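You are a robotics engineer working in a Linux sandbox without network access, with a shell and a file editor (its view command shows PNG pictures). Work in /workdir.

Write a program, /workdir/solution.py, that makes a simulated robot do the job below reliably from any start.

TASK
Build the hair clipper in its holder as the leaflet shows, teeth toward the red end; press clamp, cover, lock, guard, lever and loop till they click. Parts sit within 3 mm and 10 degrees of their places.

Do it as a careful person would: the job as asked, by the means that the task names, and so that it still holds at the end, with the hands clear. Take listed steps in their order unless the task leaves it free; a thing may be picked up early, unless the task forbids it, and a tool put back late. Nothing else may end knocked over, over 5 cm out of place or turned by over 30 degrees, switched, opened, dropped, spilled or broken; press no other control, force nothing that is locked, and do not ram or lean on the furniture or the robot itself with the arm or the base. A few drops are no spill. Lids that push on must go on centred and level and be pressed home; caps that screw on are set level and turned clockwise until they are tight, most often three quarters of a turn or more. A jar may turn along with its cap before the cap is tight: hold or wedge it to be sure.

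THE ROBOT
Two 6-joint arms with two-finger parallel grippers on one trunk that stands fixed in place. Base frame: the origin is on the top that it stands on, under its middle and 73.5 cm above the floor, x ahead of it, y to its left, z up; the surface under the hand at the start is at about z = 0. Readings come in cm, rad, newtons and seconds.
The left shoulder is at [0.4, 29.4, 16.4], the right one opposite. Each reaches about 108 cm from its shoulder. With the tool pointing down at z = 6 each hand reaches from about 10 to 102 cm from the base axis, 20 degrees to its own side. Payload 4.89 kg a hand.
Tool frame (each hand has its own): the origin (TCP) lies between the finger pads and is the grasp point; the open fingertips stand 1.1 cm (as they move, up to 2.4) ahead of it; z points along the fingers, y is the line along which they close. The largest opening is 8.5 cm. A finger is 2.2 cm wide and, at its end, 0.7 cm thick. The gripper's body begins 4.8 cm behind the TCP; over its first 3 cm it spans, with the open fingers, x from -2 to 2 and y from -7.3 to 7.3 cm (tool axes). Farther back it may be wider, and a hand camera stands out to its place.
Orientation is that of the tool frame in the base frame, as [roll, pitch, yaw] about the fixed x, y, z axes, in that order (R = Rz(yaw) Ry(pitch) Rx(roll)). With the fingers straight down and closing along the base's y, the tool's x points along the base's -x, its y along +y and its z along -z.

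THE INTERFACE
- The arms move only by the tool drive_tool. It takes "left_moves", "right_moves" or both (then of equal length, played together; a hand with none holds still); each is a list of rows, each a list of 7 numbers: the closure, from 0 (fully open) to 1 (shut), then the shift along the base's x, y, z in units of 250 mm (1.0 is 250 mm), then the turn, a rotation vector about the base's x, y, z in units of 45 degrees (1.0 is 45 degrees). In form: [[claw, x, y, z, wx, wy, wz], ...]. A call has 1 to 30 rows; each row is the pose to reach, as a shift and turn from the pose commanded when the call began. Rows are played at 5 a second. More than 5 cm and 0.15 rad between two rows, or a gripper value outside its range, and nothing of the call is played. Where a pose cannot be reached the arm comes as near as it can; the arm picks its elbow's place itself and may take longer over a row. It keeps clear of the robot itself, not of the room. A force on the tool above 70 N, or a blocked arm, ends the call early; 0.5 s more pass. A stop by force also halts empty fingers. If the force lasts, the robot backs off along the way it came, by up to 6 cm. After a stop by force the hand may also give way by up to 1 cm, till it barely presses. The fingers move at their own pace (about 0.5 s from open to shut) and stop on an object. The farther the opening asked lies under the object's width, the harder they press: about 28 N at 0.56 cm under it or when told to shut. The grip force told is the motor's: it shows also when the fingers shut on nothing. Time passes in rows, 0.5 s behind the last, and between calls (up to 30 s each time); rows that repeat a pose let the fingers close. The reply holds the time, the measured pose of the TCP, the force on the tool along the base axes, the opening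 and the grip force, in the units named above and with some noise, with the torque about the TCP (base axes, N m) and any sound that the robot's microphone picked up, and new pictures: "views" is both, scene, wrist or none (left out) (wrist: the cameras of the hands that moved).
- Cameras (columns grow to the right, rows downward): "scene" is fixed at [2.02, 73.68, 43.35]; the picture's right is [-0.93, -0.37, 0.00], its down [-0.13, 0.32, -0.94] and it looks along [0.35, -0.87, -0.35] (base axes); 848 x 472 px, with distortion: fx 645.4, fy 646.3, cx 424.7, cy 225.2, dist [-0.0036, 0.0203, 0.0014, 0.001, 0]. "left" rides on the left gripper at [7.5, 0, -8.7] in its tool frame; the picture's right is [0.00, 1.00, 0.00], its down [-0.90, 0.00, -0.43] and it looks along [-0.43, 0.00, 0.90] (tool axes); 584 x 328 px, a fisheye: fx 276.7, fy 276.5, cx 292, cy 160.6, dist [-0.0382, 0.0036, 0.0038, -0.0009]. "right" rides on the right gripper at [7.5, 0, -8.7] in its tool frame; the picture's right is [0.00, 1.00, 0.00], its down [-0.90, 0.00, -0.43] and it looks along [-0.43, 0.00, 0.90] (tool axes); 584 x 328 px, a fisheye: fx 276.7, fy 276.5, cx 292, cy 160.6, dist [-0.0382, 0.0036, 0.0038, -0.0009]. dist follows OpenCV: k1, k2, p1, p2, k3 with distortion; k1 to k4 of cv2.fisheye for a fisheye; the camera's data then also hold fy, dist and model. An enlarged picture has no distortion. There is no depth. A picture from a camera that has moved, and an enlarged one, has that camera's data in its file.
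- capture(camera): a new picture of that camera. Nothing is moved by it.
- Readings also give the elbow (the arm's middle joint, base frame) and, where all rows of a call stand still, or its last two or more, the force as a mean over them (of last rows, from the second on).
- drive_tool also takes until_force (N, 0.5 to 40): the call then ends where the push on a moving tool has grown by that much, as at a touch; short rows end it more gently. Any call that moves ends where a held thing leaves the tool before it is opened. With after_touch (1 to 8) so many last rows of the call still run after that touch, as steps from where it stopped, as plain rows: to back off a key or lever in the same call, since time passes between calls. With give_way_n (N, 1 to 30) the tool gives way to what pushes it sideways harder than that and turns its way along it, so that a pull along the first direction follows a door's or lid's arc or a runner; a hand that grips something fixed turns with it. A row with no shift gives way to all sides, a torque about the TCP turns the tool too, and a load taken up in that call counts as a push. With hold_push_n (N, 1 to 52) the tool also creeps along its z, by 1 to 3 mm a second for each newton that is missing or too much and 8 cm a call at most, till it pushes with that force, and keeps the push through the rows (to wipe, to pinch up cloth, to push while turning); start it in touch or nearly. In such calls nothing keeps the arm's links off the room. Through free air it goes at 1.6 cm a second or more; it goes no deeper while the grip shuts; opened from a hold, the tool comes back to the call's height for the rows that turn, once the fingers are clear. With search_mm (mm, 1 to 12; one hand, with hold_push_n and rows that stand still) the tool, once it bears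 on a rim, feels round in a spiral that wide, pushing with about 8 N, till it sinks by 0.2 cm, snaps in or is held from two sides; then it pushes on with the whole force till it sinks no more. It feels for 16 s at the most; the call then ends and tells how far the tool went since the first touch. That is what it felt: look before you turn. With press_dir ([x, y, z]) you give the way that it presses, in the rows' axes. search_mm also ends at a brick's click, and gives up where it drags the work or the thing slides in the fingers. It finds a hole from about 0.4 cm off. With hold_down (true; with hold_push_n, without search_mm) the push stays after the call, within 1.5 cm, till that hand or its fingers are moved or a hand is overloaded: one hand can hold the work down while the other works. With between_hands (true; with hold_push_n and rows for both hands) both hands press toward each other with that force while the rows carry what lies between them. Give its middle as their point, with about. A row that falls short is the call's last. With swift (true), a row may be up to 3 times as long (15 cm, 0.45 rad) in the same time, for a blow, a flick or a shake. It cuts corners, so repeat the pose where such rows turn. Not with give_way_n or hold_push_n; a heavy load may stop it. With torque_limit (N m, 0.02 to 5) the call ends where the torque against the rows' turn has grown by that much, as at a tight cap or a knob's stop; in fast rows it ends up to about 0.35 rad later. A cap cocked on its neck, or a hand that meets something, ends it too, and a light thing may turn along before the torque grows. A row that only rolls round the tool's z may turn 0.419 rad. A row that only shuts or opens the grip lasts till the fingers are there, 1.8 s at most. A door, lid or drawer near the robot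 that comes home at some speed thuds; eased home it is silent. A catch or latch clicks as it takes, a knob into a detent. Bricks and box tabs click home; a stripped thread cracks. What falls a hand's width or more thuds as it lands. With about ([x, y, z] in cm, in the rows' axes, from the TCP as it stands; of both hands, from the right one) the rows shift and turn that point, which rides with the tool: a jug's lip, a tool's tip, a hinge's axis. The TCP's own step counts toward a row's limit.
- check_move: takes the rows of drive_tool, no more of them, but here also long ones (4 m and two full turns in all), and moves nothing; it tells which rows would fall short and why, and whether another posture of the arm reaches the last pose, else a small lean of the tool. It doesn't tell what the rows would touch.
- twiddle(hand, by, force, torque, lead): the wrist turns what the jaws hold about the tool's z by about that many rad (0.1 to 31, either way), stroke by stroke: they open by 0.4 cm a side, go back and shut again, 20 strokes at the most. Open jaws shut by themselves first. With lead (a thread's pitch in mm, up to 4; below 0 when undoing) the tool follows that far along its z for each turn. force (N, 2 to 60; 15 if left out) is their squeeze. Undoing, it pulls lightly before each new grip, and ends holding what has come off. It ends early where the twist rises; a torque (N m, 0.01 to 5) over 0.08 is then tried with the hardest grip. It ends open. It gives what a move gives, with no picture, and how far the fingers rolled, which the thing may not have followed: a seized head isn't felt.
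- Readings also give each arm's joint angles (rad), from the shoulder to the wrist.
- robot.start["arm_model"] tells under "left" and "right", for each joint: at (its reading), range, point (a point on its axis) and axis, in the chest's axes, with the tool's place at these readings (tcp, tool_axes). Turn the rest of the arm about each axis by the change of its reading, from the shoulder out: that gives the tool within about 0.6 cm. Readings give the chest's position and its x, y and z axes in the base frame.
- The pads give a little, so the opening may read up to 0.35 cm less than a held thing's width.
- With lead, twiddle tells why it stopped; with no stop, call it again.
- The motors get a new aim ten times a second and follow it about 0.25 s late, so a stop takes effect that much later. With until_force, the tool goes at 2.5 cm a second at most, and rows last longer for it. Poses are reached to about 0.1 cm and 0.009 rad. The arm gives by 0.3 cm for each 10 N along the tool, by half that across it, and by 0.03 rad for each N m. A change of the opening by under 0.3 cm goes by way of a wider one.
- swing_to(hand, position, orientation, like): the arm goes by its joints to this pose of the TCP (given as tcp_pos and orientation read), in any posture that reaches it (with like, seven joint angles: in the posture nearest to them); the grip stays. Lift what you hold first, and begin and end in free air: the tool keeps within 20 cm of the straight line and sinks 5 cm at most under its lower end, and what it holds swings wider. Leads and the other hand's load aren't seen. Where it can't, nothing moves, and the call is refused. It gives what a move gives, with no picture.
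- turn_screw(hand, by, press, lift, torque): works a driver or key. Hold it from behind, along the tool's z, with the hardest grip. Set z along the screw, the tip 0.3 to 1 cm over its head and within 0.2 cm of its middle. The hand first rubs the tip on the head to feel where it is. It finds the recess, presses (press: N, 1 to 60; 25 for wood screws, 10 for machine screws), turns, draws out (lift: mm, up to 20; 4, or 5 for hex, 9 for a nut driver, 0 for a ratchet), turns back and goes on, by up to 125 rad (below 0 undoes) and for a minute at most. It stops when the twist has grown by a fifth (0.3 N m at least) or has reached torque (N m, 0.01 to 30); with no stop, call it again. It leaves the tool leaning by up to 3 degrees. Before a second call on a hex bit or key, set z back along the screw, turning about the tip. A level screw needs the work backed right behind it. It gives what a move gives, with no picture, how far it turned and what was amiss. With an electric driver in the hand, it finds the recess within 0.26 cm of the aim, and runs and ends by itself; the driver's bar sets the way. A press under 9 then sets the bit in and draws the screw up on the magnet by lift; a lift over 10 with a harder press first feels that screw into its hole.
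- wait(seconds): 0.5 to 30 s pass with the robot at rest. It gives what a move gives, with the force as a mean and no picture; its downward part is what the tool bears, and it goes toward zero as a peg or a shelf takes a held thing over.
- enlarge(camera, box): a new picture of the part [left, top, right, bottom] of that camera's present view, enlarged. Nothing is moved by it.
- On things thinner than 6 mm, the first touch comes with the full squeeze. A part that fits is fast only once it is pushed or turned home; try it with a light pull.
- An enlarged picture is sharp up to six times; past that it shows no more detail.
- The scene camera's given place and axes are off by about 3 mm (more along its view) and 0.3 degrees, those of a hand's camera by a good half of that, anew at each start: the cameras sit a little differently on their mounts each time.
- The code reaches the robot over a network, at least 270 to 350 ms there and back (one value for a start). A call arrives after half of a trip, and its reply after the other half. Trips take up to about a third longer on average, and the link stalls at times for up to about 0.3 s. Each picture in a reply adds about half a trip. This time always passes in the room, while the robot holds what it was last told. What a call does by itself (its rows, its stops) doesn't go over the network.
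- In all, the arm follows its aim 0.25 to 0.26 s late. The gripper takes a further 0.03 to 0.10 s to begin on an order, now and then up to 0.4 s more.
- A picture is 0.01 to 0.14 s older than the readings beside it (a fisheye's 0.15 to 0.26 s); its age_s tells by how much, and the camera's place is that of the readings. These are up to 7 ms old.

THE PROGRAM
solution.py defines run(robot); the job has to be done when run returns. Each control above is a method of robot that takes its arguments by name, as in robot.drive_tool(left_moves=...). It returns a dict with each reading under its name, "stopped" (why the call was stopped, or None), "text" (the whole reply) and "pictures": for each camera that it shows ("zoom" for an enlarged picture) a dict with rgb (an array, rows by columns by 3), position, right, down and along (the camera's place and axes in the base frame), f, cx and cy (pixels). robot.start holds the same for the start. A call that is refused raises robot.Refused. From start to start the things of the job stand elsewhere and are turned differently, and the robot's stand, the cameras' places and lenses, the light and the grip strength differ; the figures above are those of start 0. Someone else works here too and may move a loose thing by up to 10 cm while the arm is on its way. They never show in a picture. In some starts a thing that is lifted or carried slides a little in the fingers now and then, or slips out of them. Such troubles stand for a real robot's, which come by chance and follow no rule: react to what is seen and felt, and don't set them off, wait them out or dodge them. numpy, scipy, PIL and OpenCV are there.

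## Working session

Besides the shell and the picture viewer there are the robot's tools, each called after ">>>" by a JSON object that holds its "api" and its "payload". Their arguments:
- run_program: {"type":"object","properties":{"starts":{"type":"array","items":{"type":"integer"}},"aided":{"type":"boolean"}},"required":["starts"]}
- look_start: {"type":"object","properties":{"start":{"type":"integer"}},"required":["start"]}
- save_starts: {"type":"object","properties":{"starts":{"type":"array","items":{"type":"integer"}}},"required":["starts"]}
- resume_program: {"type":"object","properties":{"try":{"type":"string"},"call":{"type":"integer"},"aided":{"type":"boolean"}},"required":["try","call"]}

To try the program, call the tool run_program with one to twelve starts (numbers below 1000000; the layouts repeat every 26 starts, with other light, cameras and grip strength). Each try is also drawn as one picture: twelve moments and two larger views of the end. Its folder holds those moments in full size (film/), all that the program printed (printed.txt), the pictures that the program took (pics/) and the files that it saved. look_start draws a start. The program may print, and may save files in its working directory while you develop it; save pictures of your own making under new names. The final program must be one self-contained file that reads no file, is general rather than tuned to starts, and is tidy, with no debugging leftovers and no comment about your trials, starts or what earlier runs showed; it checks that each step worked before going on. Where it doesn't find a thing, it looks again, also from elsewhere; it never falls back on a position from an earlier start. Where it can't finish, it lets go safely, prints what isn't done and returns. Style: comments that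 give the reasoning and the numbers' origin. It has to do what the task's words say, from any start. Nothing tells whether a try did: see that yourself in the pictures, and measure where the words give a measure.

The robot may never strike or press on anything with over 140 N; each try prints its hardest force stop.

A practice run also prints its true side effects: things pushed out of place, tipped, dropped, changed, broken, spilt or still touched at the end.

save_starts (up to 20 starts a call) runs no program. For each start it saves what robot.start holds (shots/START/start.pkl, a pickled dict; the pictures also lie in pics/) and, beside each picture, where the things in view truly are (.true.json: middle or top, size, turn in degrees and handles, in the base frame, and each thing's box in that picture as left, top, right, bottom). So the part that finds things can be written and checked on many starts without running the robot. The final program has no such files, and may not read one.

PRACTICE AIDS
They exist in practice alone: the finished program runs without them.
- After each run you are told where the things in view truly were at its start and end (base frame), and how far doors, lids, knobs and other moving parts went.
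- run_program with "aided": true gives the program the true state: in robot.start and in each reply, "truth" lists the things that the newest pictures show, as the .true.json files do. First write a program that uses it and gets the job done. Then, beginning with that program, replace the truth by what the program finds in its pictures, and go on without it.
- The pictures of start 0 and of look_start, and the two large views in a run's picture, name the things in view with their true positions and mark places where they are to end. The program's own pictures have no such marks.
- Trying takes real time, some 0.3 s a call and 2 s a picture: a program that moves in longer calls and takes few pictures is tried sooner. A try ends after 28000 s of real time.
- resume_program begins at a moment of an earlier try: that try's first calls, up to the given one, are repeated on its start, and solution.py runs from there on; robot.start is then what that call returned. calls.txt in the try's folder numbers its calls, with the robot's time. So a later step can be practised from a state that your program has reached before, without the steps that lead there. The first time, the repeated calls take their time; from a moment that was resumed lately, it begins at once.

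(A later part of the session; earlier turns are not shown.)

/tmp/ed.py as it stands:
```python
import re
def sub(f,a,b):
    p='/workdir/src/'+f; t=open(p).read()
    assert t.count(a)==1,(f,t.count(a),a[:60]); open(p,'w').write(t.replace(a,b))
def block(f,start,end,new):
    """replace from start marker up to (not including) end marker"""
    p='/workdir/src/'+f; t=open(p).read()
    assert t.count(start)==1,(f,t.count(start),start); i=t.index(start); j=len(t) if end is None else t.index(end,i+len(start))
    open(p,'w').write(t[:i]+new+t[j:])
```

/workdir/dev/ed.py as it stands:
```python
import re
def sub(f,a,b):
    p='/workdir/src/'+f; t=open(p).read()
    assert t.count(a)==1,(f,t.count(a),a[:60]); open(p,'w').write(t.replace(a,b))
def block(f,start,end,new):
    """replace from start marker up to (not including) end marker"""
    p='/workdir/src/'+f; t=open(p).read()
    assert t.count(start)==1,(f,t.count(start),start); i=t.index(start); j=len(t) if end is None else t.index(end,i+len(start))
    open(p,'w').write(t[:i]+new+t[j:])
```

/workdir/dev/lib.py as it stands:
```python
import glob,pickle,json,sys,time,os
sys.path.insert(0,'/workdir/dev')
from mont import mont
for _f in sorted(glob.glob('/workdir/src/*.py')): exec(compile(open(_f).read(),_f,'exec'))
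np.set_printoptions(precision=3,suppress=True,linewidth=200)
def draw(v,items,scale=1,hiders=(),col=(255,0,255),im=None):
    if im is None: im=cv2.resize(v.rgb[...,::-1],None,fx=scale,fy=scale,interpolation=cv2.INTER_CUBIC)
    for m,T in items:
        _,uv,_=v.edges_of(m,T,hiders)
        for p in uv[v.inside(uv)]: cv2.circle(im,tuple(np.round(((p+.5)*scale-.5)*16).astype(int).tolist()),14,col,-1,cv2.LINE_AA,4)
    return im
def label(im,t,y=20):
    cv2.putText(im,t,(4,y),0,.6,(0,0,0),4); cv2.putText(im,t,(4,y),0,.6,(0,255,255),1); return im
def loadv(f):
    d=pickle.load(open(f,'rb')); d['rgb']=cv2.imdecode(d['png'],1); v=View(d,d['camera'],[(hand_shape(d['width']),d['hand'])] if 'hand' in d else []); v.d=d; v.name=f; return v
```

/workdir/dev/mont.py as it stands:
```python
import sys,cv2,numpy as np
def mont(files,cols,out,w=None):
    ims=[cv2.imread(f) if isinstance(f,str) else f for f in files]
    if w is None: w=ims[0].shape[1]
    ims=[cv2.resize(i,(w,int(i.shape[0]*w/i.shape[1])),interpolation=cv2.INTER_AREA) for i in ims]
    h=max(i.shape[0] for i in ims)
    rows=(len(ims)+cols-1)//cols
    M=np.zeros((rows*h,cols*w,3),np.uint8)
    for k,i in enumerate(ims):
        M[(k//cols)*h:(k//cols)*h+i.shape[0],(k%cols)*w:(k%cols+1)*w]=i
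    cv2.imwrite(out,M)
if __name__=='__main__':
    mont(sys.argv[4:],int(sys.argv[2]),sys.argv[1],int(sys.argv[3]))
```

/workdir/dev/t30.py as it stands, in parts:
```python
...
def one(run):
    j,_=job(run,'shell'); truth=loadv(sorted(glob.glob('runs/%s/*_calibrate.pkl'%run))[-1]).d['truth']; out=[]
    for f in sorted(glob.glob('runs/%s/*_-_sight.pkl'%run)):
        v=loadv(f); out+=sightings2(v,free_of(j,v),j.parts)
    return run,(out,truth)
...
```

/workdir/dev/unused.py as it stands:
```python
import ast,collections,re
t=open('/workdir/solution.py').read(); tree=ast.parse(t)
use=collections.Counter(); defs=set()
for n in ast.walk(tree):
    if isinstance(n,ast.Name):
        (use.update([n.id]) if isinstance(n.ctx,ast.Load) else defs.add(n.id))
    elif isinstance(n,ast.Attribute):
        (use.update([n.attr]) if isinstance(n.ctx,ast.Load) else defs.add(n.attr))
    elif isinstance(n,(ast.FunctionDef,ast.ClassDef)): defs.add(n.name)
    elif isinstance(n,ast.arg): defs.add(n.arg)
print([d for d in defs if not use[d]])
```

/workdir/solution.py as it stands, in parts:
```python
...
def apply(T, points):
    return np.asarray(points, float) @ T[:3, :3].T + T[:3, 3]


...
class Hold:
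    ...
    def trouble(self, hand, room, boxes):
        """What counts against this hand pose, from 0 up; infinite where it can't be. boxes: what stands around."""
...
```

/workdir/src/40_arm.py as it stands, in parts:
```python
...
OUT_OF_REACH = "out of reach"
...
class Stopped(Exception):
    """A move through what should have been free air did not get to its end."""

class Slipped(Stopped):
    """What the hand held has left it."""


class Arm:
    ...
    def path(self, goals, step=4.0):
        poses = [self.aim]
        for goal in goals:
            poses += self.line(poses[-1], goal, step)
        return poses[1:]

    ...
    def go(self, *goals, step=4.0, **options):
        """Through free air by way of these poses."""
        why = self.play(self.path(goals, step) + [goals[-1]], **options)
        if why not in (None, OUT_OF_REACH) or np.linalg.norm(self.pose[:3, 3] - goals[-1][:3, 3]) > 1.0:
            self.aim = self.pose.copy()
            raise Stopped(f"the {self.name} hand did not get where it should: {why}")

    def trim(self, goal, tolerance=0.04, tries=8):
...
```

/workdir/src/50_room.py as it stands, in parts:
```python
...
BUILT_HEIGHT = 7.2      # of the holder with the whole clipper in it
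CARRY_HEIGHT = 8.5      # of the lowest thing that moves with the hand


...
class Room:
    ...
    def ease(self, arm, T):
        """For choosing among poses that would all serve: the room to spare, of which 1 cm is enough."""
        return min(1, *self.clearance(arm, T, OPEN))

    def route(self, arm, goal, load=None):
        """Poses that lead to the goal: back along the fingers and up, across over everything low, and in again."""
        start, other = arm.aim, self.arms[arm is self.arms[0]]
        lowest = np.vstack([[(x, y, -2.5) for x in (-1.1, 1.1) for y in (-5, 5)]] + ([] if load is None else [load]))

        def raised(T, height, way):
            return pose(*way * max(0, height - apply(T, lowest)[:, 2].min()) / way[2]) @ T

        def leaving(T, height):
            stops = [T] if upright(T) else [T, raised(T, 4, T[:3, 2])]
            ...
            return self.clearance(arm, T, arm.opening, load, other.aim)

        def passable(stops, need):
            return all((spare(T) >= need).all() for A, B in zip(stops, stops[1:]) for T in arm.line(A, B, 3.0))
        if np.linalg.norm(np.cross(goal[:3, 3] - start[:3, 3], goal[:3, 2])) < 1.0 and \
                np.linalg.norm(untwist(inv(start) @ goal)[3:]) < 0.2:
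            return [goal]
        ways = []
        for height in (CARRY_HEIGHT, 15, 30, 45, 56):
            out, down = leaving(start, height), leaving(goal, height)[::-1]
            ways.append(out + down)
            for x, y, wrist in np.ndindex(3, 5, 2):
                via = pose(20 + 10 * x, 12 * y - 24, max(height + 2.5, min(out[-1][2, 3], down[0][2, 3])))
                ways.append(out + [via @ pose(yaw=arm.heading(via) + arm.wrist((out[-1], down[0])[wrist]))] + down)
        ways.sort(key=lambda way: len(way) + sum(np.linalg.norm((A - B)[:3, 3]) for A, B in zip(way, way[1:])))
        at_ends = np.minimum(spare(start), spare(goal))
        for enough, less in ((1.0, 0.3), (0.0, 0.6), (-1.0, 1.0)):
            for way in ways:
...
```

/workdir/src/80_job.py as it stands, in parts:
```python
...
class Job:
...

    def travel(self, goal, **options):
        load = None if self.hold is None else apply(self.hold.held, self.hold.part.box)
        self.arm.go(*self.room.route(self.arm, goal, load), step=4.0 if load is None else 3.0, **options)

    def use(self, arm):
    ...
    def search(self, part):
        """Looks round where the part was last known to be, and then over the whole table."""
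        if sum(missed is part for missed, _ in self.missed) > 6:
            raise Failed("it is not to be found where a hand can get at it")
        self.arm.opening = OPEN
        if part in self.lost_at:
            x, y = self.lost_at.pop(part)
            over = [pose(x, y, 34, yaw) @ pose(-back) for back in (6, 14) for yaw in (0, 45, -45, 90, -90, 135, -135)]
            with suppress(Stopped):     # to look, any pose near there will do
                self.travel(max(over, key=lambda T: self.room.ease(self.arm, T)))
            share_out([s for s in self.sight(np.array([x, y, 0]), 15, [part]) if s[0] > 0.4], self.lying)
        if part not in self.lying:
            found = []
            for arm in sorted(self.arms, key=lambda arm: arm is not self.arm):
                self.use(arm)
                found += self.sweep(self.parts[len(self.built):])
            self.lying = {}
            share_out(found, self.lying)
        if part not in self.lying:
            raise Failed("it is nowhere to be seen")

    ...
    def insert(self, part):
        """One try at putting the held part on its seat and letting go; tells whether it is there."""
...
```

```bash
cd /workdir && cat > /tmp/e.py <<'E'
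import sys; sys.path.insert(0,'dev')
from ed import *
sub('50_room.py',"""    def route(self, arm, goal, load=None):
""","""    def route(self, arm, goal, load=None, heights=HEIGHTS):
""")
sub('50_room.py',"""        for height in (CARRY_HEIGHT, 15, 30, 45, 56):
""","""        for height in heights:
""")
sub('50_room.py',"""CARRY_HEIGHT = 8.5      # of the lowest thing that moves with the hand
""","""HEIGHTS = (8.5, 15, 30, 45, 56)     # at which the lowest thing that moves with the hand may cross the table
""")
sub('80_job.py',"""    def travel(self, goal, **options):
        load = None if self.hold is None else apply(self.hold.held, self.hold.part.box)
        self.arm.go(*self.room.route(self.arm, goal, load), step=4.0 if load is None else 3.0, **options)
""","""    def travel(self, goal, heights=HEIGHTS, **options):
        \"\"\"By the shortest free way; where the robot finds its own body in that, by a higher one.\"\"\"
        load = None if self.hold is None else apply(self.hold.held, self.hold.part.box)
        way = self.room.route(self.arm, goal, load, heights)
        try:
            self.arm.go(*way, step=4.0 if load is None else 3.0, **options)
        except OutOfReach:
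            if len(heights) < 3 or len(way) == 1:
                raise
            self.travel(goal, heights[2:], **options)
""")
sub('80_job.py',"""                self.travel(max(over, key=lambda T: self.room.ease(self.arm, T)))
""","""                self.travel(max(over, key=lambda T: (T[0, 3] > 8, self.room.ease(self.arm, T))))
""")
sub('80_job.py',"""            with suppress(Stopped):     # to look, any pose near there will do
""","""            with suppress(Stopped):     # to look, any pose near there and ahead of the trunk will do
""")
sub('40_arm.py',"""class Slipped(Stopped):
""","""class OutOfReach(Stopped):
    \"\"\"The robot's joints or its own body did not allow the move.\"\"\"


class Slipped(Stopped):
""")
sub('40_arm.py',"""            raise Stopped(f"the {self.name} hand did not get where it should: {why}")
""","""            trouble = OutOfReach if why == OUT_OF_REACH else Stopped
            raise trouble(f"the {self.name} hand did not get where it should: {why}")
""")
E
python3 /tmp/e.py; grep -n CARRY_HEIGHT src/*.py dev/*.py | head; ./mk; python3 dev/unused.py; awk 'length>120{print FILENAME": "FNR": "length}' solution.py; cp solution.py dev/clean_032.py
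```

```text
dev/clean_029.py:881:CARRY_HEIGHT = 8.5      # of the lowest thing that moves with the hand
dev/clean_029.py:963:        for height in (CARRY_HEIGHT, 15, 30, 45, 56):
['__init__', '_']
```

>>> {"api": "run_program", "payload": {"starts": [47,108,109,110,112,113,117,120,121,123,124,127]}}

```text
start 47: the program ran to its end; ended at 897 s after 450 calls; force stops 0; side effects: none; picture: runs/032_start47/film.png
truly, at the start (base frame, cm): open clipper shell middle [31.8, 34.2, 1.7], turned -98.0 degrees; switch slider middle [24.3, -18.5, 0.9], turned 117.0 degrees; circuit board middle [11.1, -16.9, 2.0], turned -56.0 degrees; battery pack middle [19.6, 36.8, 1.0], turned 69.0 degrees; clipper motor middle [2.2, 12.6, 0.9], turned -15.0 degrees; drive block middle [10.7, 10.7, 0.5], turned 12.0 degrees; gold comb plate middle [14.3, -21.7, 1.5], turned -56.0 degrees; steel comb plate middle [18.1, -27.3, 1.6], turned -56.0 degrees; motor clamp middle [10.1, 5.1, 0.8], turned -87.0 degrees; clipper cover middle [24.0, -40.3, 1.0], turned -131.0 degrees; plate lock middle [37.4, -25.0, 0.5], turned 50.0 degrees; grey guard comb middle [34.9, -6.2, 0.9], turned 118.0 degrees; taper lever middle [37.0, 16.5, 0.6], turned 132.0 degrees; hanging loop middle [19.3, 23.0, 0.5], turned -38.0 degrees; clipper leaflet middle [50.9, 0.5, 13.3], turned -90.0 degrees; practice head leaflet middle [51.3, 67.5, 13.3], turned -90.0 degrees
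truly, at the end (base frame, cm): open clipper shell middle [24.3, 1.8, 4.7], turned -91.0 degrees; switch slider middle [25.0, 1.2, 4.3], turned 90.0 degrees; circuit board middle [25.0, 1.1, 5.0], turned -91.0 degrees; battery pack middle [25.1, 5.5, 4.4], turned -91.0 degrees; clipper motor middle [24.9, -2.2, 4.3], turned -91.0 degrees; drive block middle [24.9, -5.6, 5.0], turned -90.0 degrees; gold comb plate middle [24.9, -6.3, 5.6], turned -90.0 degrees; steel comb plate middle [25.0, -6.4, 5.9], turned -90.0 degrees; motor clamp middle [25.0, -2.0, 4.8], turned -91.0 degrees; clipper cover middle [25.0, 2.3, 5.6], turned -91.0 degrees; plate lock middle [24.9, -5.3, 6.6], turned -91.0 degrees; grey guard comb middle [24.9, -7.9, 6.2], turned -91.0 degrees; taper lever middle [21.8, -1.2, 4.8], turned -91.0 degrees; hanging loop middle [25.1, 10.7, 4.7], turned -90.0 degrees

start 108: the program ran to its end; ended at 560 s after 181 calls; force stops 0; side effects: none; picture: runs/032_start108/film.png
truly, at the start (base frame, cm): open clipper shell middle [53.5, 34.4, 1.7], turned -130.0 degrees; switch slider middle [18.4, 30.4, 0.9], turned -37.0 degrees; circuit board middle [25.9, -13.6, 2.0], turned -63.0 degrees; battery pack middle [31.9, 25.1, 1.0], turned 76.0 degrees; clipper motor middle [23.2, 9.1, 0.9], turned 6.0 degrees; drive block middle [12.1, 19.9, 0.5], turned 173.0 degrees; gold comb plate middle [28.5, -18.6, 1.5], turned -63.0 degrees; steel comb plate middle [31.6, -24.7, 1.6], turned -63.0 degrees; motor clamp middle [26.6, -2.0, 0.8], turned -50.0 degrees; clipper cover middle [41.5, -26.4, 1.0], turned 109.0 degrees; plate lock middle [39.5, -15.5, 0.5], turned 2.0 degrees; grey guard comb middle [18.0, -23.4, 0.9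], turned 76.0 degrees; taper lever middle [38.3, 22.5, 0.6], turned 91.0 degrees; hanging loop middle [44.3, -5.9, 0.5], turned 149.0 degrees; clipper leaflet middle [59.5, -4.4, 13.3], turned -89.0 degrees; practice head leaflet middle [61.4, 67.5, 13.3], turned -90.0 degrees
truly, at the end (base frame, cm): open clipper shell middle [34.3, 1.8, 4.7], turned -90.0 degrees; circuit board middle [35.0, 1.1, 5.0], turned -90.0 degrees; battery pack middle [31.9, 25.1, 1.0], turned 76.0 degrees; clipper motor middle [34.5, -2.2, 4.6], turned -90.0 degrees; drive block middle [12.1, 19.9, 0.5], turned 173.0 degrees; gold comb plate middle [28.5, -18.6, 1.5], turned -63.0 degrees; steel comb plate middle [31.6, -24.7, 1.6], turned -63.0 degrees; motor clamp middle [26.6, -2.0, 0.8], turned -50.0 degrees; clipper cover middle [41.5, -26.4, 1.0], turned 109.0 degrees; plate lock middle [39.5, -15.5, 0.5], turned 2.0 degrees; grey guard comb middle [18.0, -23.4, 0.9], turned 76.0 degrees; taper lever middle [38.3, 22.5, 0.6], turned 91.0 degrees; hanging loop middle [44.3, -5.9, 0.5], turned 149.0 degrees
Stopped: it is nowhere to be seen. Not built in: motor, battery, clamp, cover, block, gold plate, steel plate, lock, guard, lever, loop

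start 109: the program ran to its end; ended at 935 s after 458 calls; force stops 0; side effects: none; picture: runs/032_start109/film.png
truly, at the start (base frame, cm): open clipper shell middle [35.5, 36.5, 1.7], turned 64.0 degrees; switch slider middle [36.8, 15.0, 0.9], turned -79.0 degrees; circuit board middle [41.1, 0.3, 2.0], turned -85.0 degrees; battery pack middle [8.4, 13.6, 1.0], turned -174.0 degrees; clipper motor middle [35.6, 20.4, 0.9], turned 22.0 degrees; drive block middle [6.8, -6.4, 0.5], turned -60.0 degrees; gold comb plate middle [41.6, -5.4, 1.5], turned -85.0 degrees; steel comb plate middle [42.1, -12.2, 1.6], turned -85.0 degrees; motor clamp middle [42.8, 15.9, 0.8], turned 36.0 degrees; clipper cover middle [40.3, -27.2, 1.0], turned 172.0 degrees; plate lock middle [19.4, -0.5, 0.5], turned 134.0 degrees; grey guard comb middle [20.3, -35.6, 0.9], turned -117.0 degrees; taper lever middle [15.4, 14.4, 0.6], turned -62.0 degrees; hanging loop middle [22.1, 29.1, 0.5], turned -161.0 degrees; clipper leaflet middle [55.9, 5.5, 13.3], turned -90.0 degrees; ribbed rest middle [41.6, -6.4, 0.7], turned -85.0 degrees
truly, at the end (base frame, cm): open clipper shell middle [29.3, 6.8, 4.7], turned -91.0 degrees; circuit board middle [30.0, 6.1, 5.0], turned -91.0 degrees; battery pack middle [30.0, 10.4, 4.4], turned -89.0 degrees; clipper motor middle [29.9, 2.8, 4.3], turned -90.0 degrees; drive block middle [30.0, -0.6, 5.0], turned -91.0 degrees; gold comb plate middle [30.0, -1.3, 5.6], turned -91.0 degrees; steel comb plate middle [29.9, -1.4, 5.9], turned -91.0 degrees; motor clamp middle [30.0, 3.1, 4.8], turned -90.0 degrees; clipper cover middle [30.0, 7.4, 5.6], turned -91.0 degrees; plate lock middle [29.9, -0.2, 6.6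], turned 89.0 degrees; grey guard comb middle [29.9, -2.9, 6.2], turned -90.0 degrees; taper lever middle [26.9, 3.8, 4.8], turned -91.0 degrees; hanging loop middle [30.1, 15.7, 4.7], turned -91.0 degrees

start 110: the program ran to its end; ended at 795 s after 400 calls; force stops 0; side effects: none; picture: runs/032_start110/film.png
truly, at the start (base frame, cm): open clipper shell middle [42.4, 36.3, 1.7], turned 94.0 degrees; switch slider middle [43.2, -9.1, 0.9], turned -29.0 degrees; circuit board middle [28.8, -21.4, 2.0], turned -84.0 degrees; battery pack middle [43.8, 4.9, 1.0], turned -169.0 degrees; clipper motor middle [35.0, 35.1, 0.9], turned -101.0 degrees; drive block middle [11.3, -3.4, 0.5], turned -2.0 degrees; gold comb plate middle [29.4, -27.1, 1.5], turned -84.0 degrees; steel comb plate middle [30.2, -33.8, 1.6], turned -84.0 degrees; motor clamp middle [21.2, -4.8, 0.8], turned 88.0 degrees; clipper cover middle [46.0, -35.7, 1.0], turned -166.0 degrees; plate lock middle [36.4, -16.6, 0.5], turned -20.0 degrees; grey guard comb middle [18.6, -32.2, 0.9], turned -66.0 degrees; taper lever middle [21.9, 33.8, 0.6], turned -171.0 degrees; hanging loop middle [24.9, 8.0, 0.5], turned -12.0 degrees; clipper leaflet middle [59.2, 0.7, 13.3], turned -90.0 degrees; ribbed rest middle [29.5, -28.1, 0.7], turned -84.0 degrees
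truly, at the end (base frame, cm): open clipper shell middle [34.3, 1.8, 4.7], turned -90.0 degrees; circuit board middle [35.1, 1.2, 5.0], turned -90.0 degrees; battery pack middle [35.1, 5.4, 4.4], turned -90.0 degrees; clipper motor middle [35.0, -2.2, 4.3], turned -90.0 degrees; drive block middle [35.0, -5.6, 5.0], turned -90.0 degrees; gold comb plate middle [35.1, -6.3, 5.6], turned -90.0 degrees; steel comb plate middle [35.1, -6.4, 5.9], turned -90.0 degrees; motor clamp middle [35.1, -1.9, 4.8], turned -90.0 degrees; clipper cover middle [35.0, 2.4, 5.6], turned -90.0 degrees; plate lock middle [35.0, -5.2, 6.6], turned -91.0 degrees; grey guard comb middle [35.0, -7.9, 6.2], turned -90.0 degrees; taper lever middle [31.9, -1.2, 4.8], turned -91.0 degrees; hanging loop middle [35.1, 10.7, 4.7], turned -89.0 degrees

start 112: the program ran to its end; ended at 892 s after 442 calls; force stops 0; side effects: none; picture: runs/032_start112/film.png
truly, at the start (base frame, cm): open clipper shell middle [39.5, 40.2, 1.7], turned -118.0 degrees; switch slider middle [42.9, 1.7, 0.9], turned 147.0 degrees; circuit board middle [38.9, -15.0, 2.0], turned -91.0 degrees; battery pack middle [42.2, 27.8, 1.0], turned 12.0 degrees; clipper motor middle [23.9, 15.8, 0.9], turned 38.0 degrees; drive block middle [27.6, 2.6, 0.5], turned -110.0 degrees; gold comb plate middle [38.8, -20.7, 1.5], turned -91.0 degrees; steel comb plate middle [38.7, -27.5, 1.6], turned -91.0 degrees; motor clamp middle [22.0, 8.0, 0.8], turned -68.0 degrees; clipper cover middle [52.0, -26.3, 1.0], turned 29.0 degrees; plate lock middle [13.6, -6.2, 0.5], turned -84.0 degrees; grey guard comb middle [14.8, 2.6, 0.9], turned -158.0 degrees; taper lever middle [34.3, 24.8, 0.6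], turned -89.0 degrees; hanging loop middle [28.0, 30.4, 0.5], turned 40.0 degrees; clipper leaflet middle [60.9, 5.5, 13.3], turned -90.0 degrees; ribbed rest middle [38.8, -21.7, 0.7], turned -91.0 degrees
truly, at the end (base frame, cm): open clipper shell middle [34.2, 6.8, 4.7], turned -90.0 degrees; circuit board middle [35.0, 6.1, 5.0], turned -89.0 degrees; battery pack middle [34.9, 10.5, 4.4], turned -89.0 degrees; clipper motor middle [34.9, 2.8, 4.3], turned -90.0 degrees; drive block middle [34.9, -0.6, 5.0], turned -90.0 degrees; gold comb plate middle [34.9, -1.2, 5.6], turned -90.0 degrees; steel comb plate middle [35.0, -1.3, 5.9], turned -90.0 degrees; motor clamp middle [34.9, 3.1, 4.8], turned -90.0 degrees; clipper cover middle [35.0, 7.4, 5.6], turned -90.0 degrees; plate lock middle [34.9, -0.2, 6.6], turned -90.0 degrees; grey guard comb middle [34.9, -2.9, 6.2], turned -90.0 degrees; taper lever middle [31.8, 3.8, 4.8], turned -91.0 degrees; hanging loop middle [35.0, 15.7, 4.7], turned -90.0 degrees

start 113: the program ran to its end; ended at 925 s after 448 calls; force stops 0; side effects: none; picture: runs/032_start113/film.png
truly, at the start (base frame, cm): open clipper shell middle [40.0, 27.7, 1.7], turned 131.0 degrees; switch slider middle [28.6, 22.6, 0.9], turned 116.0 degrees; circuit board middle [34.1, -15.7, 2.0], turned -95.0 degrees; battery pack middle [20.3, 0.3, 1.0], turned 39.0 degrees; clipper motor middle [23.6, 33.1, 0.9], turned 136.0 degrees; drive block middle [22.1, -34.3, 0.5], turned -75.0 degrees; gold comb plate middle [33.6, -21.3, 1.5], turned -95.0 degrees; steel comb plate middle [33.0, -28.1, 1.6], turned -95.0 degrees; motor clamp middle [18.2, 30.5, 0.8], turned -64.0 degrees; clipper cover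 middle [44.6, -30.4, 1.0], turned -138.0 degrees; plate lock middle [22.0, -7.7, 0.5], turned -98.0 degrees; grey guard comb middle [14.7, -27.5, 0.9], turned 69.0 degrees; taper lever middle [43.1, 1.0, 0.6], turned 106.0 degrees; hanging loop middle [45.9, 7.0, 0.5], turned 159.0 degrees; clipper leaflet middle [60.4, 3.2, 13.3], turned -87.0 degrees; ribbed rest middle [33.5, -22.3, 0.7], turned -95.0 degrees
truly, at the end (base frame, cm): open clipper shell middle [34.3, 1.7, 4.7], turned -90.0 degrees; circuit board middle [35.0, 1.0, 5.0], turned -90.0 degrees; battery pack middle [35.0, 5.3, 4.4], turned -89.0 degrees; clipper motor middle [35.0, -2.2, 4.3], turned -89.0 degrees; drive block middle [35.0, -5.7, 5.0], turned -90.0 degrees; gold comb plate middle [35.0, -6.3, 5.6], turned -90.0 degrees; steel comb plate middle [35.0, -6.5, 5.9], turned -90.0 degrees; motor clamp middle [35.0, -2.0, 4.8], turned 90.0 degrees; clipper cover middle [34.9, 2.3, 5.6], turned -89.0 degrees; plate lock middle [35.0, -5.3, 6.6], turned 91.0 degrees; grey guard comb middle [35.0, -8.0, 6.2], turned -90.0 degrees; taper lever middle [31.8, -1.4, 4.8], turned -90.0 degrees; hanging loop middle [34.9, 10.6, 4.7], turned -89.0 degrees

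start 117: the program ran to its end; ended at 805 s after 408 calls; force stops 0; side effects: none; picture: runs/032_start117/film.png
truly, at the start (base frame, cm): open clipper shell middle [18.4, 2.1, 1.7], turned -91.0 degrees; switch slider middle [17.1, 13.7, 0.9], turned 126.0 degrees; circuit board middle [42.6, -20.8, 2.0], turned -79.0 degrees; battery pack middle [32.2, 31.4, 1.0], turned -12.0 degrees; clipper motor middle [36.0, 20.9, 0.9], turned -19.0 degrees; drive block middle [19.0, -31.1, 0.5], turned 88.0 degrees; gold comb plate middle [43.7, -26.4, 1.5], turned -79.0 degrees; steel comb plate middle [45.0, -33.0, 1.6], turned -79.0 degrees; motor clamp middle [52.5, 29.2, 0.8], turned -146.0 degrees; clipper cover middle [12.8, -24.1, 1.0], turned -176.0 degrees; plate lock middle [51.0, -28.0, 0.5], turned -1.0 degrees; grey guard comb middle [18.6, -13.7, 0.9], turned 98.0 degrees; taper lever middle [41.2, 18.3, 0.6], turned -66.0 degrees; hanging loop middle [22.9, 32.2, 0.5], turned 174.0 degrees; ribbed rest middle [43.9, -27.3, 0.7], turned -79.0 degrees; clipper leaflet middle [60.2, 1.3, 13.3], turned -89.0 degrees
truly, at the end (base frame, cm): open clipper shell middle [34.3, 1.7, 4.7], turned -90.0 degrees; switch slider middle [35.0, 1.1, 4.3], turned -90.0 degrees; circuit board middle [35.0, 1.0, 5.0], turned -90.0 degrees; battery pack middle [35.0, 5.4, 4.4], turned -90.0 degrees; clipper motor middle [35.0, -2.3, 4.3], turned -90.0 degrees; drive block middle [35.0, -5.7, 5.0], turned -90.0 degrees; gold comb plate middle [35.0, -6.4, 5.6], turned -91.0 degrees; steel comb plate middle [35.0, -6.4, 5.9], turned -90.0 degrees; motor clamp middle [35.0, -2.0, 4.8], turned -90.0 degrees; clipper cover middle [35.0,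 2.3, 5.6], turned -90.0 degrees; plate lock middle [34.9, -5.3, 6.6], turned -91.0 degrees; grey guard comb middle [34.9, -8.0, 6.2], turned -90.0 degrees; taper lever middle [31.8, -1.3, 4.8], turned -90.0 degrees; hanging loop middle [35.0, 10.6, 4.7], turned -89.0 degrees

start 120: the program ran to its end; ended at 856 s after 430 calls; force stops 0; side effects: none; picture: runs/032_start120/film.png
truly, at the start (base frame, cm): open clipper shell middle [46.9, 32.8, 1.7], turned 164.0 degrees; switch slider middle [18.2, 4.7, 0.9], turned 44.0 degrees; circuit board middle [29.9, -17.9, 2.0], turned -70.0 degrees; battery pack middle [24.7, 4.2, 1.0], turned -109.0 degrees; clipper motor middle [30.3, 28.7, 0.9], turned 174.0 degrees; drive block middle [20.3, -38.2, 0.5], turned 50.0 degrees; gold comb plate middle [31.9, -23.3, 1.5], turned -70.0 degrees; steel comb plate middle [34.3, -29.6, 1.6], turned -70.0 degrees; motor clamp middle [18.9, -1.4, 0.8], turned -130.0 degrees; clipper cover middle [44.3, -22.3, 1.0], turned 69.0 degrees; plate lock middle [25.1, -6.5, 0.5], turned 151.0 degrees; grey guard comb middle [12.4, -15.8, 0.9], turned 104.0 degrees; taper lever middle [25.0, 22.6, 0.6], turned 33.0 degrees; hanging loop middle [20.7, 29.1, 0.5], turned -63.0 degrees; clipper leaflet middle [60.9, -7.2, 13.3], turned -91.0 degrees; practice head leaflet middle [61.4, 67.5, 13.3], turned -90.0 degrees
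truly, at the end (base frame, cm): open clipper shell middle [34.3, 1.8, 4.7], turned -90.0 degrees; switch slider middle [34.9, 1.2, 4.3], turned 90.0 degrees; circuit board middle [35.0, 1.1, 5.0], turned -90.0 degrees; battery pack middle [35.0, 5.4, 4.4], turned -91.0 degrees; clipper motor middle [34.9, -2.2, 4.3], turned -90.0 degrees; drive block middle [35.0, -5.6, 5.0], turned -90.0 degrees; gold comb plate middle [34.9, -6.3, 5.6], turned -89.0 degrees; steel comb plate middle [34.9, -6.4, 5.9], turned -90.0 degrees; motor clamp middle [35.0, -2.0, 4.8], turned -90.0 degrees; clipper cover middle [35.0, 2.3, 5.6], turned -90.0 degrees; plate lock middle [34.9, -5.3, 6.6], turned 90.0 degrees; grey guard comb middle [34.9, -7.9, 6.2], turned -90.0 degrees; taper lever middle [31.8, -1.3, 4.8], turned -90.0 degrees; hanging loop middle [35.0, 10.7, 4.7], turned -90.0 degrees

start 121: the program ran to its end; ended at 1197 s after 535 calls; force stops 0; side effects: none; picture: runs/032_start121/film.png
truly, at the start (base frame, cm): open clipper shell middle [42.3, 32.4, 1.7], turned -109.0 degrees; switch slider middle [23.2, 45.2, 0.9], turned 177.0 degrees; circuit board middle [34.0, -12.3, 2.0], turned -90.0 degrees; battery pack middle [21.3, 2.2, 1.0], turned -79.0 degrees; clipper motor middle [19.5, 13.2, 0.9], turned -175.0 degrees; gold comb plate middle [34.0, -18.0, 1.5], turned -90.0 degrees; steel comb plate middle [34.0, -24.8, 1.6], turned -90.0 degrees; motor clamp middle [14.9, 9.3, 0.8], turned 23.0 degrees; clipper cover middle [43.8, -16.1, 1.0], turned 123.0 degrees; plate lock middle [45.6, -3.7, 0.5], turned 47.0 degrees; grey guard comb middle [26.0, -9.8, 0.9], turned 74.0 degrees; taper lever middle [17.4, 25.5, 0.6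], turned 48.0 degrees; hanging loop middle [28.5, 31.9, 0.5], turned 143.0 degrees; clipper leaflet middle [61.1, 6.4, 13.3], turned -89.0 degrees; ribbed rest middle [34.0, -19.0, 0.7], turned -90.0 degrees
truly, at the end (base frame, cm): open clipper shell middle [34.3, 6.8, 4.7], turned -90.0 degrees; switch slider middle [35.0, 6.2, 4.3], turned 0.0 degrees; circuit board middle [35.0, 6.1, 5.0], turned -89.0 degrees; battery pack middle [35.0, 10.5, 4.4], turned -90.0 degrees; clipper motor middle [35.0, 2.9, 4.3], turned -91.0 degrees; drive block middle [35.0, -0.6, 5.0], turned -90.0 degrees; gold comb plate middle [35.1, -1.3, 5.6], turned -89.0 degrees; steel comb plate middle [35.1, -1.3, 5.9], turned -89.0 degrees; motor clamp middle [35.0, 3.1, 4.8], turned 90.0 degrees; clipper cover middle [35.0, 7.4, 5.6], turned -90.0 degrees; plate lock middle [35.0, -0.2, 6.6], turned -90.0 degrees; grey guard comb middle [35.1, -2.9, 6.2], turned -90.0 degrees; taper lever middle [31.9, 3.7, 4.8], turned -90.0 degrees; hanging loop middle [35.0, 15.7, 4.7], turned -90.0 degrees

start 123: the program ran to its end; ended at 864 s after 429 calls; force stops 0; side effects: none; picture: runs/032_start123/film.png
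truly, at the start (base frame, cm): open clipper shell middle [36.6, 24.0, 1.7], turned -73.0 degrees; switch slider middle [41.1, 4.5, 0.9], turned 164.0 degrees; circuit board middle [23.7, -14.6, 2.0], turned -101.0 degrees; clipper motor middle [25.3, 18.8, 0.9], turned -79.0 degrees; drive block middle [24.4, -5.7, 0.5], turned 8.0 degrees; gold comb plate middle [22.7, -20.2, 1.5], turned -101.0 degrees; steel comb plate middle [21.4, -26.9, 1.6], turned -101.0 degrees; motor clamp middle [46.6, 5.1, 0.8], turned -166.0 degrees; clipper cover middle [50.4, -28.7, 1.0], turned -152.0 degrees; plate lock middle [7.2, -10.4, 0.5], turned -171.0 degrees; grey guard comb middle [30.2, -41.1, 0.9], turned 100.0 degrees; taper lever middle [21.0, 12.3, 0.6], turned 27.0 degrees; hanging loop middle [19.8, 20.0, 0.5], turned -171.0 degrees; clipper leaflet middle [59.7, 0.4, 13.3], turned -89.0 degrees; ribbed rest middle [22.5, -21.2, 0.7], turned -101.0 degrees
truly, at the end (base frame, cm): open clipper shell middle [34.3, 1.8, 4.7], turned -90.0 degrees; circuit board middle [35.1, 1.1, 5.0], turned -90.0 degrees; battery pack middle [35.0, 5.4, 4.4], turned -90.0 degrees; clipper motor middle [35.0, -2.2, 4.3], turned -91.0 degrees; drive block middle [35.0, -5.7, 5.0], turned -90.0 degrees; gold comb plate middle [35.1, -6.3, 5.6], turned -90.0 degrees; steel comb plate middle [35.0, -6.4, 5.9], turned -89.0 degrees; motor clamp middle [35.0, -2.0, 4.8], turned 90.0 degrees; clipper cover middle [35.0, 2.3, 5.6], turned -90.0 degrees; plate lock middle [35.0, -5.3, 6.6], turned 90.0 degrees; grey guard comb middle [35.0, -7.9, 6.2], turned -91.0 degrees; taper lever middle [31.9, -1.3, 4.8], turned -90.0 degrees; hanging loop middle [35.1, 10.7, 4.7], turned -90.0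 degrees

start 124: the program ran to its end; ended at 812 s after 380 calls; force stops 0; side effects: none; picture: runs/032_start124/film.png
truly, at the start (base frame, cm): open clipper shell middle [46.1, 38.6, 1.7], turned -62.0 degrees; switch slider middle [20.4, 26.1, 0.9], turned -151.0 degrees; circuit board middle [24.7, -14.8, 2.0], turned -115.0 degrees; battery pack middle [12.7, -4.4, 1.0], turned -160.0 degrees; clipper motor middle [31.6, 34.2, 0.9], turned -44.0 degrees; drive block middle [42.2, 2.0, 0.5], turned 160.0 degrees; gold comb plate middle [22.3, -19.9, 1.5], turned -115.0 degrees; steel comb plate middle [19.4, -26.1, 1.6], turned -115.0 degrees; motor clamp middle [10.6, 17.3, 0.8], turned -70.0 degrees; clipper cover middle [36.4, -20.8, 1.0], turned 69.0 degrees; plate lock middle [48.9, -20.9, 0.5], turned 75.0 degrees; grey guard comb middle [0.0, -12.0, 0.9], turned 75.0 degrees; taper lever middle [30.5, 26.0, 0.6], turned -74.0 degrees; hanging loop middle [17.5, 34.2, 0.5], turned 65.0 degrees; clipper leaflet middle [56.3, 6.5, 13.3], turned -90.0 degrees; practice head leaflet middle [56.4, 72.5, 13.3], turned -90.0 degrees
truly, at the end (base frame, cm): open clipper shell middle [29.3, 6.8, 4.7], turned -90.0 degrees; circuit board middle [30.0, 6.1, 5.0], turned -91.0 degrees; battery pack middle [30.0, 10.5, 4.4], turned -90.0 degrees; clipper motor middle [29.9, 2.8, 4.3], turned -90.0 degrees; drive block middle [29.9, -0.6, 5.0], turned -90.0 degrees; gold comb plate middle [30.0, -1.3, 5.6], turned -90.0 degrees; steel comb plate middle [29.9, -1.3, 5.9], turned -91.0 degrees; motor clamp middle [30.0, 3.1, 4.8], turned 90.0 degrees; clipper cover middle [30.0, 7.4, 5.6], turned -90.0 degrees; plate lock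 middle [29.9, -0.2, 6.6], turned -90.0 degrees; grey guard comb middle [29.9, -2.9, 6.2], turned -91.0 degrees; taper lever middle [26.8, 3.8, 4.8], turned -91.0 degrees; hanging loop middle [30.0, 15.7, 4.7], turned -90.0 degrees

start 127: the program ran to its end; ended at 489 s after 206 calls; force stops 0; side effects: none; picture: runs/032_start127/film.png
truly, at the start (base frame, cm): open clipper shell middle [24.6, 18.9, 1.7], turned 44.0 degrees; switch slider middle [19.8, -4.1, 0.9], turned -51.0 degrees; circuit board middle [34.0, -22.3, 2.0], turned -90.0 degrees; battery pack middle [58.2, 23.3, 1.0], turned 142.0 degrees; clipper motor middle [6.2, 14.8, 0.9], turned -48.0 degrees; drive block middle [20.9, -13.5, 0.5], turned -99.0 degrees; gold comb plate middle [34.0, -28.0, 1.5], turned -90.0 degrees; steel comb plate middle [34.0, -34.8, 1.6], turned -90.0 degrees; motor clamp middle [14.0, -8.0, 0.8], turned 156.0 degrees; clipper cover middle [43.2, -22.1, 1.0], turned 127.0 degrees; plate lock middle [58.5, -31.1, 0.5], turned -53.0 degrees; grey guard comb middle [23.5, -26.6, 0.9], turned -53.0 degrees; taper lever middle [16.1, 3.2, 0.6], turned 103.0 degrees; hanging loop middle [46.4, 26.6, 0.5], turned -54.0 degrees; clipper leaflet middle [60.9, -4.5, 13.3], turned -90.0 degrees; ribbed rest middle [34.0, -29.0, 0.7], turned -90.0 degrees
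truly, at the end (base frame, cm): open clipper shell middle [34.3, -3.2, 4.7], turned -90.0 degrees; switch slider middle [35.1, -3.9, 4.3], turned 0.0 degrees; circuit board middle [35.1, -3.9, 5.0], turned -91.0 degrees; battery pack middle [35.1, 0.4, 4.4], turned -91.0 degrees; clipper motor middle [35.1, -7.2, 4.3], turned -90.0 degrees; drive block middle [20.9, -13.5, 0.5], turned -99.0 degrees; gold comb plate middle [34.0, -28.0, 1.5], turned -90.0 degrees; steel comb plate middle [34.0, -34.8, 1.6], turned -90.0 degrees; motor clamp middle [35.1, -6.9, 4.8], turned -91.0 degrees; clipper cover middle [43.2, -22.1, 1.0], turned 127.0 degrees; plate lock middle [58.5, -31.1, 0.5], turned -53.0 degrees; grey guard comb middle [23.5, -26.6, 0.9], turned -53.0 degrees; taper lever middle [16.1, 3.2, 0.6], turned 103.0 degrees; hanging loop middle [46.4, 26.6, 0.5], turned -54.0 degrees
Stopped: it is nowhere to be seen. Not built in: cover, block, gold plate, steel plate, lock, guard, lever, loop
```

```bash
cd /workdir; ls runs/032_start108/pics | grep png | tr '\n' ' '; echo; sed -n '128,181p' runs/032_start108/calls.txt | tr '\n' ';'; echo; ls runs/032_start127/pics | grep png | tr '\n' ' '; echo; sed -n '180,206p' runs/032_start127/calls.txt | tr '\n' ';'; cat runs/032_start127/pics/$(ls runs/032_start127/pics | grep json | tail -1)
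```

```text
000_left.png 000_right.png 000_scene.png 006_right.png 009_zoom.png 010_zoom.png 015_zoom.png 016_zoom.png 020_zoom.png 023_zoom.png 026_zoom.png 029_zoom.png 033_left.png 036_zoom.png 037_zoom.png 042_zoom.png 043_zoom.png 047_zoom.png 049_zoom.png 052_zoom.png 054_zoom.png 059_zoom.png 063_zoom.png 068_zoom.png 071_zoom.png 083_zoom.png 089_zoom.png 093_zoom.png 101_zoom.png 105_zoom.png 108_zoom.png 112_zoom.png 117_zoom.png 121_zoom.png 132_zoom.png 136_zoom.png 139_zoom.png 145_zoom.png 148_zoom.png 155_zoom.png 158_zoom.png 162_zoom.png 167_zoom.png 171_zoom.png 173_zoom.png 174_zoom.png 178_zoom.png 179_zoom.png 183_zoom.png 184_zoom.png 188_zoom.png 189_zoom.png 197_zoom.png 200_zoom.png 201_zoom.png 205_zoom.png 206_zoom.png 210_zoom.png 211_zoom.png 215_zoom.png 216_zoom.png 
128 337.1 s enlarge;129 338.5 s check_move;130 343.4 s drive_tool;131 343.7 s enlarge;132 344.9 s check_move;133 349.0 s drive_tool;134 349.3 s enlarge;135 350.7 s drive_tool;136 351.8 s drive_tool;137 353.2 s drive_tool;138 354.6 s drive_tool;139 355.0 s enlarge;140 361.2 s drive_tool;141 365.9 s drive_tool;142 366.2 s enlarge;143 373.5 s drive_tool;144 373.8 s enlarge;145 382.2 s enlarge;146 394.8 s drive_tool;147 396.0 s drive_tool;148 396.4 s enlarge;149 403.2 s enlarge;150 411.0 s drive_tool;151 416.9 s drive_tool;152 417.3 s enlarge;153 425.4 s enlarge;154 438.6 s drive_tool;155 439.9 s drive_tool;156 440.2 s enlarge;157 445.2 s enlarge;158 449.0 s check_move;159 453.6 s drive_tool;160 454.1 s check_move;161 454.6 s check_move;162 464.2 s drive_tool;163 466.0 s drive_tool;164 466.4 s enlarge;165 475.9 s drive_tool;166 479.9 s drive_tool;167 480.2 s enlarge;168 488.6 s enlarge;169 501.3 s drive_tool;170 502.6 s drive_tool;171 503.0 s enlarge;172 509.6 s enlarge;173 517.4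 s drive_tool;174 523.3 s drive_tool;175 523.7 s enlarge;176 532.1 s enlarge;177 545.8 s drive_tool;178 547.0 s drive_tool;179 547.4 s enlarge;180 552.7 s enlarge;181 560.1 s drive_tool;
000_left.png 000_right.png 000_scene.png 006_right.png 009_zoom.png 010_zoom.png 015_zoom.png 016_zoom.png 020_zoom.png 023_zoom.png 026_zoom.png 029_zoom.png 033_left.png 036_zoom.png 037_zoom.png 042_zoom.png 043_zoom.png 047_zoom.png 049_zoom.png 052_zoom.png 054_zoom.png 058_zoom.png 062_zoom.png 068_zoom.png 072_zoom.png 078_zoom.png 082_zoom.png 087_zoom.png 093_zoom.png 096_zoom.png 103_zoom.png 107_zoom.png 110_zoom.png 114_zoom.png 117_zoom.png 129_zoom.png 132_zoom.png 135_zoom.png 142_zoom.png 144_zoom.png 159_zoom.png 162_zoom.png 166_zoom.png 179_zoom.png 182_zoom.png 194_zoom.png 199_zoom.png 202_zoom.png 208_zoom.png 210_zoom.png 220_zoom.png 222_zoom.png 225_zoom.png 226_zoom.png 229_zoom.png 230_zoom.png 234_zoom.png 235_zoom.png 238_zoom.png 239_zoom.png 
180 409.4 s drive_tool;181 410.4 s drive_tool;182 413.7 s drive_tool;183 415.1 s drive_tool;184 416.3 s drive_tool;185 417.6 s drive_tool;186 418.0 s check_move;187 421.2 s drive_tool;188 421.5 s enlarge;189 426.8 s drive_tool;190 427.1 s enlarge;191 432.8 s drive_tool;192 433.1 s enlarge;193 435.8 s enlarge;194 444.4 s drive_tool;195 445.6 s drive_tool;196 445.9 s enlarge;197 448.9 s enlarge;198 455.0 s drive_tool;199 460.9 s drive_tool;200 461.2 s enlarge;201 466.6 s enlarge;202 475.8 s drive_tool;203 477.0 s drive_tool;204 477.3 s enlarge;205 482.7 s enlarge;206 488.9 s drive_tool;{"position": [34.04, -46.33, 58.76], "right": [-1.0, 0.0033, 0.001], "down": [0.0034, 0.8997, 0.4364], "along": [0.0004, 0.4364, -0.8997], "f": 632.6, "cx": 501.8, "cy": 502.3, "age_s": 0.211}
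```

```bash
cd /workdir && cat > dev/pm.py <<'E'
from lib import *
run,cols,w=sys.argv[1],int(sys.argv[2]),int(sys.argv[3])
ims=[label(cv2.resize(cv2.imread(glob.glob('runs/%s/pics/%03d_*.png'%(run,int(n)))[0]),(w,w),interpolation=cv2.INTER_AREA),n) for n in sys.argv[4:]]
mont(ims,cols,'v/a.png')
E
python3 dev/pm.py 032_start108 4 420 155 158 162 167 171 173 174 197; cp v/a.png v/b.png;  python3 dev/pm.py 032_start127 4 420 9 10 15 16 220 222 234 235
```

```text
(no output)
```

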